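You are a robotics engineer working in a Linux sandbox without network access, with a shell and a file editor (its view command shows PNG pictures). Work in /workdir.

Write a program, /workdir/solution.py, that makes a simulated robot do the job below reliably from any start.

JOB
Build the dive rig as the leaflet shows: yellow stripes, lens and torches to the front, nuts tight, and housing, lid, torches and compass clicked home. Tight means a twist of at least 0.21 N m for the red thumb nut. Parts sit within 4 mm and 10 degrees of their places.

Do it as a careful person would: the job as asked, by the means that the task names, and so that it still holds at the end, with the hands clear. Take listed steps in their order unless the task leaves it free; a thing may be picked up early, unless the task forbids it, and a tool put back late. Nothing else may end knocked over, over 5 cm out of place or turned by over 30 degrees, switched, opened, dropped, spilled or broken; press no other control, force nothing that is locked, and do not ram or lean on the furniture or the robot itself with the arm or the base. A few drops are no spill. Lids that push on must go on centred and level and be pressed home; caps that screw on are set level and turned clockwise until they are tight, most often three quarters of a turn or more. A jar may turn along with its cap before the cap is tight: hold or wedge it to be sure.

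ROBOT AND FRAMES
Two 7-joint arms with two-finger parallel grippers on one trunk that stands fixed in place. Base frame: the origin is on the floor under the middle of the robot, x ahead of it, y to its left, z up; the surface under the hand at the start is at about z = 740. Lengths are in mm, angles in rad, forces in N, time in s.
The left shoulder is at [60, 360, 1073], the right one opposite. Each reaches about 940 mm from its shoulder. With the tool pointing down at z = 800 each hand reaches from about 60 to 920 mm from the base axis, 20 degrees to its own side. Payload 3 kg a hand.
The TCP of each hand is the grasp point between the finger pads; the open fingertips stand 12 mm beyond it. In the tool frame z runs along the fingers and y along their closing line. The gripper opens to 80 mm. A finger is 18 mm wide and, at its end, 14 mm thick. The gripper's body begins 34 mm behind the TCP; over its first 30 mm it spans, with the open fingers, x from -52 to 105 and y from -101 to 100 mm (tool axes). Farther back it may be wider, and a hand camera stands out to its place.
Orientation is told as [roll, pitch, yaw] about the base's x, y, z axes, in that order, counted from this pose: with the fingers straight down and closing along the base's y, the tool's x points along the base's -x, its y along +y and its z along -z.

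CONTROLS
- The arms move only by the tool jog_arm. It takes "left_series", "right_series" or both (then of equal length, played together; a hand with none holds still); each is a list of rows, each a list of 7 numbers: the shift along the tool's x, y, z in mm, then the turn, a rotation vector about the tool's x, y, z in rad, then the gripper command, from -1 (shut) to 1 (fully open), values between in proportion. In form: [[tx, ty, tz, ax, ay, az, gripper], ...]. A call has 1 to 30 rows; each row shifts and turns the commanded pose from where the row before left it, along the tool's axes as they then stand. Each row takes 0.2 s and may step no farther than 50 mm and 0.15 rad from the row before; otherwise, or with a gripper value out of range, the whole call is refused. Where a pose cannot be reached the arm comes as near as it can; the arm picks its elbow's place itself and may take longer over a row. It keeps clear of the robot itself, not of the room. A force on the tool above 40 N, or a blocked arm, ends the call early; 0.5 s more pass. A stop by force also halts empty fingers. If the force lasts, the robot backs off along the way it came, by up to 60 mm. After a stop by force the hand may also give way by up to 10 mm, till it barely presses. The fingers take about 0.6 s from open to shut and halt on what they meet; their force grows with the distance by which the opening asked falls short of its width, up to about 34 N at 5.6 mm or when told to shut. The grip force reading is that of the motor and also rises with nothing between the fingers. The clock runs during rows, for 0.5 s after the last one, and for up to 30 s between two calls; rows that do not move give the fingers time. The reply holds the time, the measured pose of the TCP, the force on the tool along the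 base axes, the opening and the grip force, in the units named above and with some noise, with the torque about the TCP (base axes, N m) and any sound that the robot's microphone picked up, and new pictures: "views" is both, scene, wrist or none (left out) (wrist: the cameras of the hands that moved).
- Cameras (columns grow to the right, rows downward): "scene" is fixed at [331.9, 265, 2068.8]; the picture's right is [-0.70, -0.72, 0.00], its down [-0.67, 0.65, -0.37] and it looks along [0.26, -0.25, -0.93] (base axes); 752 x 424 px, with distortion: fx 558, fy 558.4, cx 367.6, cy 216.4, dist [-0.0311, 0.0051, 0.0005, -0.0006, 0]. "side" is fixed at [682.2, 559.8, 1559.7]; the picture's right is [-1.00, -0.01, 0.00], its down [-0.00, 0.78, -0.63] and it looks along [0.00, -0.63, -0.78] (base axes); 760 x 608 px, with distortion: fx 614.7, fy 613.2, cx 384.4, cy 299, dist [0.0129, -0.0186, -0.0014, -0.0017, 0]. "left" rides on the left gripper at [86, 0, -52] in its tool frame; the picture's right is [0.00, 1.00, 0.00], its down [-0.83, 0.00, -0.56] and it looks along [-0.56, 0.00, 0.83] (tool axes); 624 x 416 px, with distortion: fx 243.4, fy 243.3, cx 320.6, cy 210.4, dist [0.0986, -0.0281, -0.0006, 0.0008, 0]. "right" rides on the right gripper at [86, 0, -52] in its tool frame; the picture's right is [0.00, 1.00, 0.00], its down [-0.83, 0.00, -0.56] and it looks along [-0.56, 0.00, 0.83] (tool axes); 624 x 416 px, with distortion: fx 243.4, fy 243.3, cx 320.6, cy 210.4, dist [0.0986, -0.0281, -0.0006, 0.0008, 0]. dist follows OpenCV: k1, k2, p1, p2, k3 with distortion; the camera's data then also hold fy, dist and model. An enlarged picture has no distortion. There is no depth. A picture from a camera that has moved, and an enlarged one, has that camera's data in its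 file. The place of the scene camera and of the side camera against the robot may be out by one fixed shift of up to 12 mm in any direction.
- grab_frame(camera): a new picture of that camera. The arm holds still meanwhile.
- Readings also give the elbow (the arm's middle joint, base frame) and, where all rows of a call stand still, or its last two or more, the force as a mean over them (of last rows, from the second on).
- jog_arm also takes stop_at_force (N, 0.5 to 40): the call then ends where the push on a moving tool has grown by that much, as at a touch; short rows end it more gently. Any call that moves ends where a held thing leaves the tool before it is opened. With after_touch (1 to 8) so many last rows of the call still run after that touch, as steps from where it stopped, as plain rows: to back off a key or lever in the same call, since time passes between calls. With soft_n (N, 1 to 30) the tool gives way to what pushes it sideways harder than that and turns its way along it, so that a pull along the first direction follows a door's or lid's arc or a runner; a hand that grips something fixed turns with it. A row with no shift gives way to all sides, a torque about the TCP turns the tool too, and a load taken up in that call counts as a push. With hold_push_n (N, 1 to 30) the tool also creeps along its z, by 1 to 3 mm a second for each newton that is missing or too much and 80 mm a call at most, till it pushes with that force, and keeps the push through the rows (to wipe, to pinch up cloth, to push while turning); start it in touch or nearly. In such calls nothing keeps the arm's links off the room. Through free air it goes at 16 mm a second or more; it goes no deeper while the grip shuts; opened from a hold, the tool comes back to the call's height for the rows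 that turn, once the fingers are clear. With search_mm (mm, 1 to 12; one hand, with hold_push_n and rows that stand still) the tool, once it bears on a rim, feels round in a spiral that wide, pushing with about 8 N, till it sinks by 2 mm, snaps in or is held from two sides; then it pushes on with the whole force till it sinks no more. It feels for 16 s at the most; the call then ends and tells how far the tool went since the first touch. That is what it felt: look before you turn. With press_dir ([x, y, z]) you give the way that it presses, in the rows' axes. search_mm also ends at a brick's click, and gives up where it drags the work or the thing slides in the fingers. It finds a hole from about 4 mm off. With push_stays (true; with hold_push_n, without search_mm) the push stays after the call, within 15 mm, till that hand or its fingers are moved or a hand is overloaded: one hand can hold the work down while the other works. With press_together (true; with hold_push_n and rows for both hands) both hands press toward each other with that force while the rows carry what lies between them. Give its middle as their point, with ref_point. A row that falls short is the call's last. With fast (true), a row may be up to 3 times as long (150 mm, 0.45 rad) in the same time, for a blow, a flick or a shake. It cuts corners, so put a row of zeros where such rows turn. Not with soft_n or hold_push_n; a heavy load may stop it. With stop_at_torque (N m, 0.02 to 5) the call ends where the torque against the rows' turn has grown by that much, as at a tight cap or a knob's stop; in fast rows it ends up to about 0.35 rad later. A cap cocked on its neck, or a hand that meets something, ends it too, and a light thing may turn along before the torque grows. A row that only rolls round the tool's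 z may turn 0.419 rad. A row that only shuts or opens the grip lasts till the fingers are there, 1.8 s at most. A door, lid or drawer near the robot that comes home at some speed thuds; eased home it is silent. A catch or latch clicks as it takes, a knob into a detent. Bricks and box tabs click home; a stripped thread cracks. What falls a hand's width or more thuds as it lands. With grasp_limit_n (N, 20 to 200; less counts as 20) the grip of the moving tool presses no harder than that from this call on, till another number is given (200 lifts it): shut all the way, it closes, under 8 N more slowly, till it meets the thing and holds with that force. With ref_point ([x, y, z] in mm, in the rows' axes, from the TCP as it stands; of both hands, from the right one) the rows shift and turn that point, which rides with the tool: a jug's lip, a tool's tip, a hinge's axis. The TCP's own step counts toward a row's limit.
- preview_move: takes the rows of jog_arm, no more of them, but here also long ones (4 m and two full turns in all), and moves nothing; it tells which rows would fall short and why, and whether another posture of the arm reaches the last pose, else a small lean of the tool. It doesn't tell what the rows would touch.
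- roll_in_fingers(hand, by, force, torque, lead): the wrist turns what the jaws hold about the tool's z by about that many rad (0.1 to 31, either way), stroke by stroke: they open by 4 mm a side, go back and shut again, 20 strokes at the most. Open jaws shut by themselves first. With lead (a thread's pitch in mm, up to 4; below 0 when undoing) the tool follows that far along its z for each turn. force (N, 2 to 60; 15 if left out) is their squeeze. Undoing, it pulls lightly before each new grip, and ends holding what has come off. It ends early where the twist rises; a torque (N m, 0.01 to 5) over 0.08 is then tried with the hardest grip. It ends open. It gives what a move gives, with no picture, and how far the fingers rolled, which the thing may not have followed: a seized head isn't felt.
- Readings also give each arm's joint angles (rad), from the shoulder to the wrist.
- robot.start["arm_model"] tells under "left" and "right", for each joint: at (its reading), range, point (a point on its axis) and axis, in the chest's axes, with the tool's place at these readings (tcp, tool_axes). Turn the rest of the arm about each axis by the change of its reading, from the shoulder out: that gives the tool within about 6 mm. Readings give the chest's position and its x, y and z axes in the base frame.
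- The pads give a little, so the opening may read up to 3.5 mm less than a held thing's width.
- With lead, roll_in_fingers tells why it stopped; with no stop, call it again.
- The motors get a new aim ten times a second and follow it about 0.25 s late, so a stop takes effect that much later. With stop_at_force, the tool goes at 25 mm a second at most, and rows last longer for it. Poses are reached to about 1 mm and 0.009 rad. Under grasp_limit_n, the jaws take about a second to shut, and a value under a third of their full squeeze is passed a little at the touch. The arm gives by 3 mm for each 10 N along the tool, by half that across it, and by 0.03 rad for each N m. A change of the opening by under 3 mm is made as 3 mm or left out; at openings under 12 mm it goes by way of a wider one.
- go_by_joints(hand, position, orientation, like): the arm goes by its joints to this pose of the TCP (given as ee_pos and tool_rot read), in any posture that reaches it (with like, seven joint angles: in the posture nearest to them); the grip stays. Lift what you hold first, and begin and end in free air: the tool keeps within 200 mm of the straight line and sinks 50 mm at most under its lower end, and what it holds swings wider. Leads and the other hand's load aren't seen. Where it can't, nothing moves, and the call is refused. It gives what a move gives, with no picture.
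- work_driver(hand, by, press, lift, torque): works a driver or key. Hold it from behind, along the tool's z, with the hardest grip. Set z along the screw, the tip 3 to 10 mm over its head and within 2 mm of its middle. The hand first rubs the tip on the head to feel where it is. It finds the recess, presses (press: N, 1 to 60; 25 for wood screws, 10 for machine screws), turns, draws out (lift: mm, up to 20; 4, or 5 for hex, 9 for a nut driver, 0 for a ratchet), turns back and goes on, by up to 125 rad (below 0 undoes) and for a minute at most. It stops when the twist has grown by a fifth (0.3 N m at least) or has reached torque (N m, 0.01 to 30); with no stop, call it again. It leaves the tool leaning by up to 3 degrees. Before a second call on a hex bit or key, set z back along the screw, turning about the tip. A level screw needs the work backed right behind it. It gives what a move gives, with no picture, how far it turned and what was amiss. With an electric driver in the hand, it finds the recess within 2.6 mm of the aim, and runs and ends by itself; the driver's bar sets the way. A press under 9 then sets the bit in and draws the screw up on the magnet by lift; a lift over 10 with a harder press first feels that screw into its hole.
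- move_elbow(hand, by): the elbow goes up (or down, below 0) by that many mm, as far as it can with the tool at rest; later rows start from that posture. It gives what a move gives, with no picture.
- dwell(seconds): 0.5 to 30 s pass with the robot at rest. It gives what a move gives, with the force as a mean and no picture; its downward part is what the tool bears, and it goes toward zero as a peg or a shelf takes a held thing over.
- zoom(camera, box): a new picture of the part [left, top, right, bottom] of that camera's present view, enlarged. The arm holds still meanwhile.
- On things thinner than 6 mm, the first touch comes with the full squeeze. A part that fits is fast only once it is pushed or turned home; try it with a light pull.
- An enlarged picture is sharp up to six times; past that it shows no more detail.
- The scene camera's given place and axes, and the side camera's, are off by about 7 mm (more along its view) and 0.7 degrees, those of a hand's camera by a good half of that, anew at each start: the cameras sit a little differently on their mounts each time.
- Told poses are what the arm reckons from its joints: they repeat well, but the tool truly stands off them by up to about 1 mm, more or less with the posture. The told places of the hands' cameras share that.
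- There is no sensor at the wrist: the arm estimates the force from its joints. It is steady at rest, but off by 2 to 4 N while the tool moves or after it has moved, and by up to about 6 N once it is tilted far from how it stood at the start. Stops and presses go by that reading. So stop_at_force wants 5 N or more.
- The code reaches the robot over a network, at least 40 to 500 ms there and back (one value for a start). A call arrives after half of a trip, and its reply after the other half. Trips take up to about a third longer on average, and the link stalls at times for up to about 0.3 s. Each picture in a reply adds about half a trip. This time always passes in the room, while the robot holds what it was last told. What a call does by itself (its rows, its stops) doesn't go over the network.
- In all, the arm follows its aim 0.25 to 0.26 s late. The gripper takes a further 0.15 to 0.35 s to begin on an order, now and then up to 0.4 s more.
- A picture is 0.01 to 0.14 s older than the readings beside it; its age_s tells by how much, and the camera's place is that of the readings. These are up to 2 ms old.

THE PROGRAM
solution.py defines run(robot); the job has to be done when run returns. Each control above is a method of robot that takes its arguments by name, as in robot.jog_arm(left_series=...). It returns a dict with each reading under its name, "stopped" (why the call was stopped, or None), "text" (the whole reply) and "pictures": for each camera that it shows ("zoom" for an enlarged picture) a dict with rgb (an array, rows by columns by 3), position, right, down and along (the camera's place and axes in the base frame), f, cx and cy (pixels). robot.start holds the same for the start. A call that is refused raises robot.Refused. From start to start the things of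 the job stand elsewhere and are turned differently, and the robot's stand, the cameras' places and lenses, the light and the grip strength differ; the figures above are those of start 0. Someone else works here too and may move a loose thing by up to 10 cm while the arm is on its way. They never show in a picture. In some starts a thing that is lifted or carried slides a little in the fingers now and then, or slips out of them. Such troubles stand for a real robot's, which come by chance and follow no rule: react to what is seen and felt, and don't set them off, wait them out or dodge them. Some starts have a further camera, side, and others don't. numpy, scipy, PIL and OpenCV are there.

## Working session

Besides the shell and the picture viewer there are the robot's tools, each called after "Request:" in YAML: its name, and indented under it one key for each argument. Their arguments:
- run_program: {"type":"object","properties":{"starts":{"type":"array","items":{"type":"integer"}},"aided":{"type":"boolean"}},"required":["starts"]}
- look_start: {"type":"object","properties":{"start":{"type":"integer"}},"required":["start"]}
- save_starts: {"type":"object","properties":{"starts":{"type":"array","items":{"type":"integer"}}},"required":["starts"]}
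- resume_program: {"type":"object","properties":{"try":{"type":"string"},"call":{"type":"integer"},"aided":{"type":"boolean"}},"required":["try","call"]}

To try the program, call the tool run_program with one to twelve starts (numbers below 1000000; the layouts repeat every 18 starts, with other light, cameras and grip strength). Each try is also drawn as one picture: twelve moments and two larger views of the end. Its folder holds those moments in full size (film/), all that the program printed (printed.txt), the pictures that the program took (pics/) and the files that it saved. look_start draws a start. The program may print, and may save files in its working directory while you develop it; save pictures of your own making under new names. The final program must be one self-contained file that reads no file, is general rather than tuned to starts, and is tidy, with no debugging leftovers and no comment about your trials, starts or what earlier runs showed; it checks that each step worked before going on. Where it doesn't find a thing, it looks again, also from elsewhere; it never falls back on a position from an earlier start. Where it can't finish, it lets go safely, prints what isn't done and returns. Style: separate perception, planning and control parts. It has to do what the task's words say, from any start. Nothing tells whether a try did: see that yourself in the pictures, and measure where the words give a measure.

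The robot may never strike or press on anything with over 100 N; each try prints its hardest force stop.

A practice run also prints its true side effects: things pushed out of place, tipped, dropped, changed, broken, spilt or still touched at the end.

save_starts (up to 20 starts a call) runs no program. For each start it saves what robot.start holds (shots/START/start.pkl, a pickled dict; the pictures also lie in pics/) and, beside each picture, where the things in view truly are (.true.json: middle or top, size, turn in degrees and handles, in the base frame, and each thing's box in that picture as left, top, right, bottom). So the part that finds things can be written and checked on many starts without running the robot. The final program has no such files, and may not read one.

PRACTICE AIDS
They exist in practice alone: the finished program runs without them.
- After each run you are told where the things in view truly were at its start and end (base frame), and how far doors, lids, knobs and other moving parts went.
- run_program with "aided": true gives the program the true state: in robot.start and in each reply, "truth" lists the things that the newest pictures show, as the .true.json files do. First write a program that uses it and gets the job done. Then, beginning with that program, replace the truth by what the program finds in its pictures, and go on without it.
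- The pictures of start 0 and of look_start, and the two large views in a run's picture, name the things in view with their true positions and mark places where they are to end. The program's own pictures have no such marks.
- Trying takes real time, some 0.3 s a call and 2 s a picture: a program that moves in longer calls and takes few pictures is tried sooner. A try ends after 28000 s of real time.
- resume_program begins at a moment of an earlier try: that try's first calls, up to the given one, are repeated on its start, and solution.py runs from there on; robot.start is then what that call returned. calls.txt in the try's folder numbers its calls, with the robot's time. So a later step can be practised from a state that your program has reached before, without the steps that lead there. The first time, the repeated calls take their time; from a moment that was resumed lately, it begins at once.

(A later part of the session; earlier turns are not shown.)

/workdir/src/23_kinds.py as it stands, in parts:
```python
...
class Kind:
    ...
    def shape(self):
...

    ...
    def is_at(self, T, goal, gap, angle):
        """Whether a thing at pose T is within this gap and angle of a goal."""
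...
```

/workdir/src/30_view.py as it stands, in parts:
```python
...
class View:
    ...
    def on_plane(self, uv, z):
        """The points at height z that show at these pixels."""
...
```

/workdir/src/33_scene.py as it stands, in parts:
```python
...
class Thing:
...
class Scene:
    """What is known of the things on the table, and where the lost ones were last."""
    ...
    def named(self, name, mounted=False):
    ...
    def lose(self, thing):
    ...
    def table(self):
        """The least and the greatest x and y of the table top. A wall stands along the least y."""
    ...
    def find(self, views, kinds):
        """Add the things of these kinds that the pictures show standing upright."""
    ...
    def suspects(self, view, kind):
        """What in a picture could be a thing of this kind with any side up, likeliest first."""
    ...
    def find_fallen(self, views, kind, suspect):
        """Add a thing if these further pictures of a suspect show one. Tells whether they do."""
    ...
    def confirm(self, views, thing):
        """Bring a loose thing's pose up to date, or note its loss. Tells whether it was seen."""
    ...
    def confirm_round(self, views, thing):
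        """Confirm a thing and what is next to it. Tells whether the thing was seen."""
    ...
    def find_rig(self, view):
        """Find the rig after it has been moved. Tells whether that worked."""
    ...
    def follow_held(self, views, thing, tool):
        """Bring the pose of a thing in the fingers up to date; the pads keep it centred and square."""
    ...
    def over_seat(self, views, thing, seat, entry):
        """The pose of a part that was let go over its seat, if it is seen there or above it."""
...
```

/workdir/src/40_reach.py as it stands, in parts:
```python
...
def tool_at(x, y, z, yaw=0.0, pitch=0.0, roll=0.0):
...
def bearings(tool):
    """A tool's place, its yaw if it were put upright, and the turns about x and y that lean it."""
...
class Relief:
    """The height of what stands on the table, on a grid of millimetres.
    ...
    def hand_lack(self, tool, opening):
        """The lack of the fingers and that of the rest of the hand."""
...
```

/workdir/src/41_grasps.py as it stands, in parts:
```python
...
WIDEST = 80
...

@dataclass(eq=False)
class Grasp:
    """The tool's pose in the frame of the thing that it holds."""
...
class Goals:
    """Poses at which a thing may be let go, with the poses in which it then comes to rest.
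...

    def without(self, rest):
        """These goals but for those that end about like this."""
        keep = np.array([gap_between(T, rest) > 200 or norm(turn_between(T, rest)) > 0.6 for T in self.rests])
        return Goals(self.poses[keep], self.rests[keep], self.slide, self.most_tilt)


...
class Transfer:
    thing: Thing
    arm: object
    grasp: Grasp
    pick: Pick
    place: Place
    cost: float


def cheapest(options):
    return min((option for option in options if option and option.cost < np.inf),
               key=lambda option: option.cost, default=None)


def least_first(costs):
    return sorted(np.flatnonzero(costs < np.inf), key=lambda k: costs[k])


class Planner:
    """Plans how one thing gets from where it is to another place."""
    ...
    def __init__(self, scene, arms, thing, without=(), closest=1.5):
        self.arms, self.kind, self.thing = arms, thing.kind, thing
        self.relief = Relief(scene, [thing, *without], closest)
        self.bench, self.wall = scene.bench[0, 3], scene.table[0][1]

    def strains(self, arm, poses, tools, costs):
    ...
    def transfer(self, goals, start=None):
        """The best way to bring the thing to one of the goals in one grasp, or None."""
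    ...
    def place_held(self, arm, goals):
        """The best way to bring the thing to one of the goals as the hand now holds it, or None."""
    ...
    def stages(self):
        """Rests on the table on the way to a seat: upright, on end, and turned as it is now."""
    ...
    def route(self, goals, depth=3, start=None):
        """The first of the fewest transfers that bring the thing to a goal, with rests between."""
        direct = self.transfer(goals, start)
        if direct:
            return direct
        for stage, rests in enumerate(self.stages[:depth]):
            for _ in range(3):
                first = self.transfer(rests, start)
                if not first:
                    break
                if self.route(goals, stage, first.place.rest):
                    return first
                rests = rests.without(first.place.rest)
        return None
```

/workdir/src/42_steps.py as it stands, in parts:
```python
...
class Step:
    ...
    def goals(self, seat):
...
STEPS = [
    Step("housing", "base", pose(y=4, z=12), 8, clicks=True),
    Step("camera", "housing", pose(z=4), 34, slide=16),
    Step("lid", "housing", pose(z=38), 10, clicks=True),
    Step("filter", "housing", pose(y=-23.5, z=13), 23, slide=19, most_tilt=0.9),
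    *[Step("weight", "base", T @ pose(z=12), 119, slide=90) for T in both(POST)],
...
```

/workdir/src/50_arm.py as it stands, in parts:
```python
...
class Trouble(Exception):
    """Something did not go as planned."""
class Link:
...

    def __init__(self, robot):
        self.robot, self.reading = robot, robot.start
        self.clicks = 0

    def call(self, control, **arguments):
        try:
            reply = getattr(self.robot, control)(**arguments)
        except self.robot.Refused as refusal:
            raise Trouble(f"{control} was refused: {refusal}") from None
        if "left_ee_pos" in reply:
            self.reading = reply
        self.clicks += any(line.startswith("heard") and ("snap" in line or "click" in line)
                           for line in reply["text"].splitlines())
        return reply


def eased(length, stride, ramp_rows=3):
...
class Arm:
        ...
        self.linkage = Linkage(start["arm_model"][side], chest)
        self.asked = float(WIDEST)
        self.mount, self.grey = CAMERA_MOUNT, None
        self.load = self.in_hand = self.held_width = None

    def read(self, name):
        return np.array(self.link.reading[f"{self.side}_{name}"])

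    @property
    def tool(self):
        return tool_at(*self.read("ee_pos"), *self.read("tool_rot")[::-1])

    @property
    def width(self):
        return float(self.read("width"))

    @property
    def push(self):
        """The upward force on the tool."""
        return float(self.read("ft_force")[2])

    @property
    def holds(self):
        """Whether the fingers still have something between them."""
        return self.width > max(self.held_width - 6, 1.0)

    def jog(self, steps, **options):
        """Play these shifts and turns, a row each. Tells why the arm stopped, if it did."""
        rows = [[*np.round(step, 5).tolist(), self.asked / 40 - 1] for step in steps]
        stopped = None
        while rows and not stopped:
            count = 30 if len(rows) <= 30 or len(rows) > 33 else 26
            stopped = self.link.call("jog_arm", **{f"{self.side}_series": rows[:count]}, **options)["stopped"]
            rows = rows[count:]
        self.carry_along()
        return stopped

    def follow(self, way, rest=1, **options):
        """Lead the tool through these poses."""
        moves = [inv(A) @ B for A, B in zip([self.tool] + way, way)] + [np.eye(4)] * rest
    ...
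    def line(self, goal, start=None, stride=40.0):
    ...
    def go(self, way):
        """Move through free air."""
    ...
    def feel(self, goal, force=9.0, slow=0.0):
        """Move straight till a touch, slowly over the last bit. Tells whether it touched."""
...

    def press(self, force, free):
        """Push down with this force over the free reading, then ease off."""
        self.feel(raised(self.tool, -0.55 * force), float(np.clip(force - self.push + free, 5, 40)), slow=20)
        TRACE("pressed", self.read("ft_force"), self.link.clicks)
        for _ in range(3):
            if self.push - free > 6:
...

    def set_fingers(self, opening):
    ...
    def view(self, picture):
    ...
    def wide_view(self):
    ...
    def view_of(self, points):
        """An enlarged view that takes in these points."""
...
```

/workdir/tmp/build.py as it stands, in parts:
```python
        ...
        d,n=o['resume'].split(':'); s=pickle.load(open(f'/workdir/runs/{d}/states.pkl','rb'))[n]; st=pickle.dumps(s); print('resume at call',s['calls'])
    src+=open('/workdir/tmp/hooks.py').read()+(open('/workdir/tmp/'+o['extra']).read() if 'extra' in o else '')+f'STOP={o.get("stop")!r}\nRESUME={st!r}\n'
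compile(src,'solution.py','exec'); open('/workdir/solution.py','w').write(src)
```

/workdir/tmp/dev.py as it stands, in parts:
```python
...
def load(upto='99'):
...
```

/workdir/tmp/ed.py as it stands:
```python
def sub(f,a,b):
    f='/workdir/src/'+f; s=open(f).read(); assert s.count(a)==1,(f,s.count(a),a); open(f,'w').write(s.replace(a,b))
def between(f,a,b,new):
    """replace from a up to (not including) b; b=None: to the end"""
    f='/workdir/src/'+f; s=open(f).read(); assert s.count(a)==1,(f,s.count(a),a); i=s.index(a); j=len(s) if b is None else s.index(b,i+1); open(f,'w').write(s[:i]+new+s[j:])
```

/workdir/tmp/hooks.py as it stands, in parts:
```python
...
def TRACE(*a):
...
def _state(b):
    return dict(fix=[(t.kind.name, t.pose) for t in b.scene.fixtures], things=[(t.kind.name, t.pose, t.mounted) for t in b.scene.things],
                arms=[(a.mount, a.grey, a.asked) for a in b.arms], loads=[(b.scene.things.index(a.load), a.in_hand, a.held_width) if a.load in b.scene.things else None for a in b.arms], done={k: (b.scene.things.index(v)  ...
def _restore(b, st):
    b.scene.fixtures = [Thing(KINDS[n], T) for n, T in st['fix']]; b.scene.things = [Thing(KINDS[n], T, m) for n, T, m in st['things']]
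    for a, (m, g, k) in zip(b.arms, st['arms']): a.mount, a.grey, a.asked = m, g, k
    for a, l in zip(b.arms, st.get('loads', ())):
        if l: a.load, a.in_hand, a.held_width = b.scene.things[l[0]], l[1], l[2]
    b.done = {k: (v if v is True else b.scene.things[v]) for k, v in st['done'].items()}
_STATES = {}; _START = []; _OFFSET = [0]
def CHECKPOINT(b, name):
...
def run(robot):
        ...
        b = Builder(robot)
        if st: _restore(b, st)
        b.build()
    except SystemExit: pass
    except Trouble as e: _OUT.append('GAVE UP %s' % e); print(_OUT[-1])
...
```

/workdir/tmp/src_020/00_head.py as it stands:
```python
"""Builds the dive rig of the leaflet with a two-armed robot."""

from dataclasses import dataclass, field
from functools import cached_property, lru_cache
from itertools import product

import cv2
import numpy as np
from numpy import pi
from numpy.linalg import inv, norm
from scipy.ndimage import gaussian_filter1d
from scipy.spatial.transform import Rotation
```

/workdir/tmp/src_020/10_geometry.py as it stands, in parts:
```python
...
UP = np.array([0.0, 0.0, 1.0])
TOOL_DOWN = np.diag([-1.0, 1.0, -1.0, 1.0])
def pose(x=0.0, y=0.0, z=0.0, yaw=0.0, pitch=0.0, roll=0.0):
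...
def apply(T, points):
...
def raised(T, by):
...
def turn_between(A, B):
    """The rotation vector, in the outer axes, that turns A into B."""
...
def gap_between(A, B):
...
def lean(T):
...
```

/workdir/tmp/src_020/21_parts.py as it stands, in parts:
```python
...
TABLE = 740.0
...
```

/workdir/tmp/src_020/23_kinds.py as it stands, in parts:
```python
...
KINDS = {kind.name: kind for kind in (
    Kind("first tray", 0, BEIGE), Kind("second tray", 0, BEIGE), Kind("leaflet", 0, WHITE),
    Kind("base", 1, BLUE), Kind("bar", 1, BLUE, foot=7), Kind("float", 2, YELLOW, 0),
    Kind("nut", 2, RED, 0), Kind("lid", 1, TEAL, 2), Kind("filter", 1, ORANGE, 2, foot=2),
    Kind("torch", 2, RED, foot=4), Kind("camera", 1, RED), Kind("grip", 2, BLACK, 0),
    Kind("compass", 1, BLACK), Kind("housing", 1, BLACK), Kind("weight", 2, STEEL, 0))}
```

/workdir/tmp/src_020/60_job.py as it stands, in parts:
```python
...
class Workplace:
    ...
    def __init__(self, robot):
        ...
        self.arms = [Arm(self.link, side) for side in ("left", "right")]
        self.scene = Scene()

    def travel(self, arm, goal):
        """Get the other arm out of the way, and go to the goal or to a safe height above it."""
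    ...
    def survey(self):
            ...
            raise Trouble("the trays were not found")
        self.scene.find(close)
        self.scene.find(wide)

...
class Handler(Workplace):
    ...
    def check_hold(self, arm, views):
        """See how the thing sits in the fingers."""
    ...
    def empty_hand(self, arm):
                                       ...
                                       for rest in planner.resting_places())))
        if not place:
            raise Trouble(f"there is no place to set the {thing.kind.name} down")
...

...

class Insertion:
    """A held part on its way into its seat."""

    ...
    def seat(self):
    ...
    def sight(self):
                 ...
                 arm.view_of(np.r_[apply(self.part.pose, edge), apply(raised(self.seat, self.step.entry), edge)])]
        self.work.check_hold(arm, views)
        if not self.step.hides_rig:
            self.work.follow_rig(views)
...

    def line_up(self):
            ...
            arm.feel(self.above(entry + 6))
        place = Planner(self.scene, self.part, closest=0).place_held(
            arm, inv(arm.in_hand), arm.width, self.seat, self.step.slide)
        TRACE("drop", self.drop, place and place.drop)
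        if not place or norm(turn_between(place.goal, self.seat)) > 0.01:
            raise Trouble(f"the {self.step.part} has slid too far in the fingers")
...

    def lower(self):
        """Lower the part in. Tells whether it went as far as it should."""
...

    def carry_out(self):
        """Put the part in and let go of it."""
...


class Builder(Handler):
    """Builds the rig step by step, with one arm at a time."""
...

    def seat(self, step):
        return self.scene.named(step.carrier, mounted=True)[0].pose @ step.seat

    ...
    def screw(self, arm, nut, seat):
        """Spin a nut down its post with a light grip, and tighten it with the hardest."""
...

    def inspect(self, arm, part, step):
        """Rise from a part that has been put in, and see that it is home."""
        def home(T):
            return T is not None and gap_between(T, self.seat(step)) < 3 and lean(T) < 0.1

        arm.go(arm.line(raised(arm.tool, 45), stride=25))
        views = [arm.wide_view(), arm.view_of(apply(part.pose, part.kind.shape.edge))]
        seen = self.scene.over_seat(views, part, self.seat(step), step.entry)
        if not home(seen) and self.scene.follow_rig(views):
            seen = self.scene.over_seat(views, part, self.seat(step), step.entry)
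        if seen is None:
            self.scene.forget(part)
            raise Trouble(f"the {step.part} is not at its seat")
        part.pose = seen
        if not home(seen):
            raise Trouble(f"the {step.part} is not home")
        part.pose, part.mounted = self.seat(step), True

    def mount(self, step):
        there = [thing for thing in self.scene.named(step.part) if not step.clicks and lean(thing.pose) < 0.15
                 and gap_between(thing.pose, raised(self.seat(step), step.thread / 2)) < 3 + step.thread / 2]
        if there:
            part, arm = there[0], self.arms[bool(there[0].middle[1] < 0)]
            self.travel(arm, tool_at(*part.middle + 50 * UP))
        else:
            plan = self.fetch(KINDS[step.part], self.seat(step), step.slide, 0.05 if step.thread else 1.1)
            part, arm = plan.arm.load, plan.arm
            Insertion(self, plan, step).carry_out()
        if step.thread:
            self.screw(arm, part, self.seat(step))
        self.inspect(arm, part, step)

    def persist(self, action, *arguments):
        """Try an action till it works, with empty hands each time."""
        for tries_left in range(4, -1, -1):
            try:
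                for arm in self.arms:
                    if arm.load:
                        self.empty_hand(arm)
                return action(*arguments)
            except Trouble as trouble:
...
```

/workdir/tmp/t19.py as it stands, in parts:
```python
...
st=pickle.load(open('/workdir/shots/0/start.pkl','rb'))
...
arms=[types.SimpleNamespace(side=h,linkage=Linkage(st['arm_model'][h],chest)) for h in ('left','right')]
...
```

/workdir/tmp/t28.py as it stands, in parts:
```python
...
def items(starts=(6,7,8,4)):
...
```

```bash
cd /workdir/tmp; python - <<'E'
from ed import *
f='41_grasps.py'
sub(f,'''    place: Place
    cost: float

''','''    place: Place
    cost: float

    @property
    def grip(self):
        """The tool's pose when it takes the thing."""
        return self.thing.pose @ self.pick.turn @ self.grasp.tool

    @property
    def effort(self):
        """The part of the cost that tells how awkward the thing is to take."""
        return self.grasp.cost + self.pick.cost

''')
between(f,'    def without(self, rest):','@dataclass\nclass Pick','''    def has(self, rest):
        return any(np.array_equal(T, rest) for T in self.rests)

    def without(self, unwanted):
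        keep = np.array([not unwanted(T) for T in self.rests], bool)
        return Goals(self.poses[keep], self.rests[keep], self.slide, self.most_tilt)


''')
sub(f,'''                rests = rests.without(first.place.rest)
        return None
''','''                tried = first.place.rest
                rests = rests.without(lambda T: gap_between(T, tried) < 200 and norm(turn_between(T, tried)) < 0.6)
        return None


def next_transfer(scene, arms, things, goals):
    """What to move first so as to bring one of these things to a goal: that thing, or one in its way."""
    def effort(plan):
        return np.inf if plan is None else plan.effort + 3 * (not goals.has(plan.place.rest))

    plan = cheapest(Planner(scene, arms, thing).transfer(goals) for thing in things)
    plan = plan or cheapest(Planner(scene, arms, thing).route(goals) for thing in things)
    if effort(plan) < 7:
        return plan
    thing = plan.thing if plan else things[0]
    near = sorted((t for t in scene.things if not t.mounted and 0 < norm(t.middle - thing.middle) < 170),
                  key=lambda t: norm(t.middle - thing.middle))[:6]

    def effort_without(others):
        return effort(Planner(scene, arms, thing, others).route(goals))

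    if near and effort_without(near) < effort(plan) - 3:
        for other in sorted(near, key=lambda t: (effort_without([t]), -effort_without(set(near) - {t}))):
            planner = Planner(scene, arms, other)
            aside = planner.transfer(planner.stages[0].without(lambda T: gap_between(T, thing.pose) < 220))
            if aside and aside.effort < effort(plan):
                return aside
    return plan
''')
sub(f,"        self.bench, self.wall = scene.bench[0, 3], scene.table[0][1]\n","        self.bench, self.wall = scene.bench[0, 3], scene.table[0][1]\n")
f='50_arm.py'
sub(f,'''    def press(self, force, free):''','''    def feel_round(self, force=12.0, reach=3.0):
        """From a touch on a rim, feel round in a spiral for the opening and push down into it."""
        self.follow([], rest=2, hold_push_n=force, search_mm=reach, press_dir=(-self.tool[2, :3]).round(4).tolist())

    def press(self, force, free):''')
sub(f,'''        if "left_ee_pos" in reply:''','''        if "left_ee_pos" in reply:''')
f='60_job.py'
between(f,'''        self.scene.find(close)
''','class Insertion:','''        for views in (close, wide):
            self.scene.find(views, KINDS.values())
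        middle = pose(*np.mean(self.scene.table, axis=0), TABLE)
        self.scene.lost = [Thing(kind, middle) for kind in KINDS.values() for _ in range(self.scene.missing(kind))]

    def hover(self, arm, x, y, height):
        """Bring a hand's camera over a spot of the table, or as near to it as is easy."""
        low, high = self.scene.table
        y = np.clip(y, low[1] + 150, high[1])
        x = np.clip(x, 370, 60 + np.sqrt(760 ** 2 - (y - arm.linkage.side * 360) ** 2))
        self.travel(arm, tool_at(x, y, TABLE + height, pitch=0.25))
        if arm.asked < WIDEST:
            arm.set_fingers(WIDEST)

    def nearer_arm(self, point):
        return self.arms[bool(point[1] < 0)]

    def examine(self, kind, suspect):
        """Look closely at a suspect from all sides. Tells whether it is a thing of this kind."""
        arm, (x, y, _), views = self.nearer_arm(suspect.middle), suspect.middle, []
        ends = suspect.view.on_plane(np.tile(suspect.pixel, (2, 1)), np.array([TABLE, suspect.top + 15]))
        box = (np.r_[ends, [suspect.middle]][:, None] + kind.shape.radius * np.r_[np.eye(3), -np.eye(3)]).reshape(-1, 3)
        for dx, dy in ((20, 90), (120, 0), (20, -90)):
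            self.hover(arm, x + dx, y + dy, 230 + max(suspect.top - TABLE - 100, 0))
            views.append(arm.view_of(box))
        return self.scene.find_fallen(views, kind, suspect)

    def search(self, kind, near):
        """Look from place after place, nearest first, for a thing of this kind with any side up."""
        (low, high), examined = self.scene.table, []
        spots = list(product(self.scene.bench[0, 3] + np.array([-40, 130, 290]),
                             np.linspace(low[1] + 200, high[1] - 150, 5)))
        for spot in [near[:2] + [20, 0], *sorted(spots, key=lambda spot: norm(spot - near[:2]))]:
            arm = self.nearer_arm(spot)
            self.hover(arm, *(spot + self.chance.uniform(-20, 20, 2)), 260)
            fresh = [suspect for suspect in self.scene.suspects(arm.wide_view(), kind)
                     if sum(norm((suspect.middle - place)[:2]) < 40 for place in examined) < 2]
            for suspect in fresh[:2]:
                examined.append(suspect.middle)
                if self.examine(kind, suspect):
                    return True
        return False

    def search_lost(self):
        """Look for each thing that has been lost sight of, so that the hands keep clear of it."""
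        while self.scene.lost:
            thing = self.scene.lost[-1]
            if self.scene.missing(thing.kind):
                self.search(thing.kind, thing.middle)
            self.scene.lost.pop()

    def follow_rig(self, views):
        scene = self.scene
        if not (scene.follow_rig(views) or scene.follow_rig(views, 4) or scene.find_rig(views[0])):
            raise Trouble("the rig is not where it was")


# ----------------------------------------------------------------------------
# Control: taking things and setting them down
# ----------------------------------------------------------------------------

class Handler(Workplace):
    """Moves loose things about."""
    HOVER = 70.0

    def approach(self, plan):
        """Bring the open fingers round a thing. Tells whether it was still where the plan has it."""
        arm, thing, expected = plan.arm, plan.thing, plan.grip
        self.travel(arm, raised(expected, self.HOVER))
        arm.set_fingers(plan.pick.opening + 30)
        if not self.scene.confirm_round([arm.wide_view()], thing):
            self.scene.lose(thing)
            return False
        lack = Relief(self.scene, but=[thing]).hand_lack(plan.grip, plan.pick.opening)
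        TRACE("take", thing.kind.name, arm.side, bearings(plan.grip).round(2), plan.pick.opening, lack[:, 0].round(1))
        if gap_between(expected, plan.grip) > 8 or lack[:, 0].max() > 1.5:
            return False
        arm.set_fingers(plan.pick.opening)
        if not arm.feel(raised(plan.grip, 22)):
            expected = plan.grip
            if not self.scene.confirm([arm.wide_view()], thing) or gap_between(expected, plan.grip) > 5:
                thing.failed.append(expected)
                arm.go(arm.line(raised(arm.tool, self.HOVER)))
                return False
            arm.feel(plan.grip, slow=10)
        if gap_between(arm.tool, plan.grip) > 2.5:
            raise Trouble(f"the hand met something on its way to the {thing.kind.name}")
        return True

    def take(self, plan):
        """Pick a thing up. Tells whether it was still where the plan has it."""
        arm, thing = plan.arm, plan.thing
        try:
            if not self.approach(plan):
                return False
            arm.set_fingers(arm.SHUT)
            TRACE("gripped", arm.width, (arm.tool[:3, 3] - plan.grip[:3, 3]).round(1))
            if not -4.5 < arm.width - plan.grasp.width < 1.5 or arm.width < 1:
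                raise Trouble(f"the fingers missed the {thing.kind.name}")
        except Trouble:
            thing.failed.append(plan.grip)
            raise
        held = inv(plan.grasp.tool)
        held[[0, 2], 3] = (inv(arm.tool) @ thing.pose @ plan.pick.turn)[[0, 2], 3]
        arm.load, arm.in_hand, arm.held_width = thing, held, arm.width
        if arm.follow(arm.line(raised(arm.tool, 20), stride=10), rest=0):
            raise Trouble(f"the {thing.kind.name} did not come up with the hand")
        return True

    def let_go(self, arm):
        arm.set_fingers(arm.width + Planner.LET_GO)
        arm.load = None
        arm.go(arm.line(raised(arm.tool, self.HOVER), stride=25))

    def see_hold(self, arm, views):
        """See how the thing sits in the fingers. Tells whether the pictures show it."""
        if not arm.holds:
            raise Trouble(f"the {arm.load.kind.name} has slipped out of the fingers")
        seen = self.scene.follow_held(views, arm.load, arm.tool)
        arm.in_hand = inv(arm.tool) @ arm.load.pose
        return seen

    def set_down(self, arm, place):
        """Lower the held thing till it touches the table, let go, and see how it has come to rest."""
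        def above(height):
            return raised(place.goal @ inv(arm.in_hand), height)

        thing = arm.load
        self.travel(arm, above(25))
        self.see_hold(arm, [arm.wide_view()])
        if not arm.feel(above(10)):
            arm.feel(above(-3), slow=8)
        TRACE("set down", (thing.pose[:3, 3] - place.goal[:3, 3]).round(1), arm.push)
        if not arm.holds:
            raise Trouble(f"the {thing.kind.name} has slipped out of the fingers")
        self.let_go(arm)
        thing.pose, thing.failed = place.rest, []
        if not self.scene.confirm([arm.wide_view()], thing) or lean(place.rest) > 0.01:
            self.scene.lose(thing)

    def empty_hand(self, arm):
        """Set aside what the hand holds, or take note that it is gone."""
        thing = arm.load
        if thing:
            arm.set_fingers(arm.SHUT)
        if thing and arm.holds:
            planner = Planner(self.scene, self.arms, thing)
            hanging = planner.rests([(TOOL_DOWN @ arm.in_hand, 0)])
            place = planner.place_held(arm, planner.stages[0]) or planner.place_held(arm, hanging)
            if not place:
                raise Trouble(f"there is no place to set the {thing.kind.name} down")
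            self.set_down(arm, place)
        elif thing or arm.tool[2, 3] < TABLE + 200:
            self.scene.lose(thing)
            self.let_go(arm)

    def fetch(self, kind, goals):
        """Take up a thing of this kind in a grasp that can bring it to one of the goals."""
        for _ in range(10):
            self.search_lost()
            if not self.scene.named(kind.name) and not self.search(kind, self.scene.bench[:3, 3]):
                raise Trouble(f"no {kind.name} was found")
            things = self.scene.named(kind.name)
            things = [t for t in things if gap_between(t.pose, self.scene.bench) < 180] or things
            plan = next_transfer(self.scene, self.arms, things, goals)
            if not plan:
                raise Trouble(f"there is no way to take the {kind.name}")
            TRACE("plan", plan.thing.kind.name, goals.has(plan.place.rest), round(plan.cost, 1), plan.place.drop, "w", plan.grasp.width)
            if self.take(plan):
                if goals.has(plan.place.rest):
                    return plan
                self.set_down(plan.arm, plan.place)
        raise Trouble(f"the {kind.name} could not be taken")


# ----------------------------------------------------------------------------
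# Control: putting the parts on the rig
# ----------------------------------------------------------------------------

''')
sub(f,'''        self.scene = Scene()
''','''        self.scene = Scene()
        self.chance = np.random.default_rng(0)
''')
sub(f,'''        self.work.check_hold(arm, views)
''','''        if not self.work.see_hold(arm, views):
            raise Trouble(f"the {self.step.part} is not in the fingers as it was")
''')
between(f,'        place = Planner(self.scene, self.part, closest=0)','        TRACE("drop"','''        goals = Goals(self.seat[None], self.seat[None], self.step.slide)
        place = Planner(self.scene, [arm], self.part, closest=0).place_held(arm, goals)
''')
sub(f,"        if not place or norm(turn_between(place.goal, self.seat)) > 0.01:","        if not place:")
between(f,'    def lower(self):','    def carry_out','''    @property
    def is_down(self):
        if not self.arm.holds:
            raise Trouble(f"the {self.step.part} has slipped out of the fingers")
        return self.height < max(self.drop, self.step.thread) + 3.2

    def lower(self):
        """Lower the part in. Tells whether it went as far as it should."""
        arm, step = self.arm, self.step
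        free, clicks = arm.push, self.work.link.clicks
        if not arm.feel(self.above(step.entry - 4), slow=7):
            arm.feel(self.above(self.drop if self.drop > 1.5 else -2), slow=6)
        TRACE("inserted", round(self.height, 1), arm.read("ft_force"), free)
        if not self.is_down:
            arm.feel_round()
            TRACE("felt", (arm.tool[:3, 3] - self.above(0)[:3, 3]).round(1), arm.read("ft_force"))
        if not self.is_down:
            return False
        for force in (30, 36) if step.clicks else ():
            if self.work.link.clicks == clicks:
                arm.press(force, free)
        return not step.clicks or self.work.link.clicks > clicks

''')
between(f,'    def __init__(self, robot):\n        super()','    def seat(self, step):','''    def __init__(self, robot):
        super().__init__(robot)
        self.done, self.clicked = {}, set()

    def place_base(self):
        kind, bench = KINDS["base"], self.scene.bench
        self.search_lost()
        if not any(kind.is_at(t.pose, bench, 10, 0.1) for t in self.scene.named("base")):
            plan = self.fetch(kind, Goals(bench[None], bench[None], most_tilt=0.63))
            self.set_down(plan.arm, plan.place)
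        for base in self.scene.named("base"):
            base.mounted = kind.is_at(base.pose, bench, 10, 0.1)
        if not self.scene.named("base", mounted=True):
            raise Trouble("the base does not stand where it was put")

''')
between(f,'    def inspect(self, arm, part, step):',None,'''    def inspect(self, arm, part, step):
        """See that a part is home."""
        def home(T):
            return T is not None and gap_between(T, self.seat(step)) < 3 + 2 * step.clicks and lean(T) < 0.1

        views = [arm.wide_view(), arm.view_of(apply(part.pose, part.kind.shape.edge))]
        seen = self.scene.over_seat(views, part, self.seat(step), step.entry)
        if not home(seen) and self.scene.follow_rig(views):
            seen = self.scene.over_seat(views, part, self.seat(step), step.entry)
        part.mounted = home(seen)
        if not part.mounted:
            self.scene.lose(part)
            raise Trouble(f"the {step.part} is not home")
        part.pose, self.done[step] = self.seat(step), part

    def in_seat(self, step):
        """A part that is already in its seat without having been checked there, or None."""
        kind, goal = KINDS[step.part], raised(self.seat(step), step.thread / 2)
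        return next((thing for thing in self.scene.named(step.part) if step.clicks == (step in self.clicked)
                     and kind.is_at(thing.pose, goal, 3 + step.thread / 2, 0.15)), None)

    def mount(self, step):
        self.search_lost()
        part = self.in_seat(step)
        if part:
            arm = self.nearer_arm(part.middle)
            self.travel(arm, tool_at(*part.middle + 50 * UP))
        else:
            self.clicked.discard(step)
            plan = self.fetch(KINDS[step.part], step.goals(self.seat(step)))
            part, arm = plan.thing, plan.arm
            Insertion(self, plan, step).carry_out()
            if step.clicks:
                self.clicked.add(step)
        if step.thread:
            try:
                self.screw(arm, part, self.seat(step))
            except Trouble:
                self.scene.lose(part)
                raise
        arm.go(arm.line(raised(arm.tool, 45), stride=25))
        self.inspect(arm, part, step)

    def review(self):
        """See that the parts on top, which nothing holds down, are all still home."""
        for step in STEPS:
            if step.carrier == "bar":
                arm, part = self.arms[1], self.done.pop(step)
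                self.travel(arm, tool_at(*part.middle + 80 * UP))
                self.inspect(arm, part, step)

    def persist(self, action, *arguments):
        """Try an action till it works, with empty hands each time."""
        for tries in range(8):
            try:
                for arm in self.arms if tries else ():
                    self.empty_hand(arm)
                return action(*arguments)
            except Trouble as trouble:
                TRACE("TROUBLE", trouble)
                CHECKPOINT(self, None)
                print(f"Trying again: {trouble}.")
                last = trouble
        raise last

    def mount_all(self):
        for step in STEPS:
            if step not in self.done:
                CHECKPOINT(self, f"{STEPS.index(step)}_{step.part}")
                self.persist(self.mount, step)

    def build(self):
        if not self.scene.fixtures:
            self.persist(self.survey)
        CHECKPOINT(self, "base")
        if not self.scene.named("base", mounted=True):
            self.persist(self.place_base)
        for _ in range(3):
            self.mount_all()
            CHECKPOINT(self, "end")
            with suppress(Trouble):
                return self.review()
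        self.mount_all()

    def withdraw(self):
        """Let go of everything and take the hands away."""
        for arm in self.arms:
            for action in (self.empty_hand, self.empty_hand, self.park):
                with suppress(Trouble):
                    action(arm)

    def not_done(self):
        names = [step.part for step in STEPS if step not in self.done]
        return names if self.scene.named("base", mounted=True) else ["base"] + names


def run(robot):
    builder = Builder(robot)
    try:
        builder.build()
    except Trouble as trouble:
        print(f"Stopping: {trouble}.")
    finally:
        builder.withdraw()
    missing = builder.not_done()
    print(f"Not done: {', '.join(missing)}." if missing else "The rig is built.")
''')
sub('00_head.py','from dataclasses','from contextlib import suppress\nfrom dataclasses')
s=open('hooks.py').read()
s=s.replace("done={k: (b.scene.things.index(v) if v in b.scene.things else True) for k, v in b.done.items()}","done={STEPS.index(k): b.scene.things.index(v) for k, v in b.done.items()}, clicked=[STEPS.index(k) for k in b.clicked], lost=[(t.kind.name, t.pose) for t in b.scene.lost]")
s=s.replace("""    b.done = {k: (v if v is True else b.scene.things[v]) for k, v in st['done'].items()}
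""","""    b.done = {STEPS[k]: (min(b.scene.named(STEPS[k].part, True), key=lambda t: gap_between(t.pose, b.seat(STEPS[k]))) if v is True else b.scene.things[v]) for k, v in st['done'].items()}
    b.clicked = {STEPS[k] for k in st.get('clicked', [k for k in st['done'] if STEPS[k].clicks])}; b.scene.lost = [Thing(KINDS[n], T) for n, T in st.get('lost', ())]
""")
s=s.replace("""        if st: _restore(b, st)
        b.build()
""","""        if st:
            _restore(b, st)
            for a in b.arms: b.persist(b.empty_hand, a)
        try: b.build()
        except Trouble as e: _OUT.append('GAVE UP %s' % e); print(_OUT[-1])
        b.withdraw(); print('not done', b.not_done())
""")
open('hooks.py','w').write(s)
E
cat >> t19.py <<'E'
E
sed -i 's/p=cheapest(Planner(sc,arms,t).transfer(step.goals(goal)) for t in sc.named(step.part)) or .*/g=step.goals(goal); p=next_transfer(sc,arms,sc.named(step.part),g)\n        while p and not g.has(p.place.rest): out.append(show(p.thing.kind.name,p)); p.thing.pose=p.place.rest; p=next_transfer(sc,arms,sc.named(step.part),g)/' t19.py; python t19.py 020_start12 > a.txt & python t19.py 020_start13 020_start5; wait; cat a.txt; cd ..; python tmp/build.py resume=020_start1:T504
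```

```text
020_start13 75s base l c5.7 w48 0.24>0.24 T | hous l c4.3 w38 0.38>0.37 | came l c3.2 w26 0.31>0.31 d15 | lid l c5.7 w38 0.38>0.37 | weig r c3.2 w46 0.52>0.52 T | filt l c11.0 w44 0.31>0.31 d1 | weig r c5.1 w46 0.00>0.00 d78 | weig NONE | grip l c0.2 w29 0.00>0.00 | grip l c0.8 w29 0.00>0.00 | bar r c4.7 w36 0.04>0.00 | nut r c1.2 w30 0.00>0.00 | nut r c1.3 w30 0.00>0.00 | comp r c1.2 w30 0.00>0.00 | floa r c0.5 w36 0.00>0.00 | floa r c2.9 w36 -0.24>-0.24 | torc r c1.1 w30 0.00>0.00 | torc r c0.4 w30 0.10>0.10
020_start12 135s base l c5.6 w48 0.24>0.24 T | grip l c0.7 w29 -0.21>-0.21 T | hous l c4.0 w38 0.37>0.37 | came l c11.7 w64 0.52>0.52 d12 | lid l c5.7 w38 0.37>0.37 | filt l c2.0 w4 0.21>0.21 d19 | weig l c4.0 w46 0.00>0.00 d78 | weig l c5.0 w46 -0.10>-0.10 d77 | grip l c0.2 w29 0.00>0.00 | grip l c1.4 w29 0.21>0.21 d1 | bar r c4.4 w36 0.04>0.00 | nut r c1.2 w30 0.00>0.00 | nut r c2.1 w30 0.00>0.00 | comp r c1.2 w30 0.00>0.00 | floa r c0.6 w36 0.00>0.00 | floa r c0.2 w36 0.00>0.00 | torc r c1.3 w30 -0.10>-0.10 | torc r c0.8 w30 0.10>0.10
resume at call 504Traceback (most recent call last):
  File "/workdir/tmp/t19.py", line 25, in <module>
    g=step.goals(goal); p=next_transfer(sc,arms,sc.named(step.part),g)
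                          ~~~~~~~~~~~~~^^^^^^^^^^^^^^^^^^^^^^^^^^^^^^^
  File "/workdir/src/41_grasps.py", line 306, in next_transfer
    thing = plan.thing if plan else things[0]
                                    ~~~~~~^^^
IndexError: list index out of range
```

```bash
cd /workdir; ls; wc -l src/*.py; ls tmp | head -100; head -c 600 solution.py
```

```text
pics
runs
shots
solution.py
src
start0
tmp
    13 src/00_head.py
    81 src/10_geometry.py
   153 src/20_shapes.py
    79 src/21_parts.py
    75 src/22_hand.py
    48 src/23_kinds.py
   218 src/30_view.py
   135 src/31_fit.py
   125 src/32_find.py
    84 src/32z_tumble.py
   317 src/33_scene.py
   142 src/40_reach.py
   319 src/41_grasps.py
    42 src/42_steps.py
   185 src/50_arm.py
   514 src/60_job.py
  2530 total
a.txt
b.txt
ba.pkl
base_exp.py
build.py
cal0.pkl
cal0b.pkl
dev.py
dims.py
ed.py
exp2.py
fallen.pkl
fx.pkl
hooks.py
m1.png
m2.png
mont.py
scene0.pkl
scene1.pkl
scene11.pkl
scene12.pkl
scene14.pkl
scene16.pkl
scene17.pkl
scene2.pkl
scene4.pkl
scene8.pkl
scene9.pkl
src_017
src_019
src_020
t1.py
t10.py
t11.py
t12.py
t13.py
t14.py
t15.py
t16.py
t17.py
t18.py
t19.py
t2.py
t20.py
t21.py
t22.py
t23.py
t24.py
t25.py
t26.py
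t27.py
t28.py
t29.py
t3.py
t30.py
t31.py
t32.py
t33.py
t4.py
t5.py
t6.py
t7.py
t8.py
t9.py
tr.sh
truth.py
v.py
x_drops.py
x_once.py
"""Builds the dive rig of the leaflet with a two-armed robot."""

from contextlib import suppress
from dataclasses import dataclass, field
from functools import cached_property, lru_cache
from itertools import product

import cv2
import numpy as np
from numpy import pi
from numpy.linalg import inv, norm
from scipy.ndimage import gaussian_filter1d
from scipy.spatial.transform import Rotation
# ----------------------------------------------------------------------------
# Geometry: poses are 4 x 4 matrices, lengths are mm
# ------------------------------------------------------------------------
```

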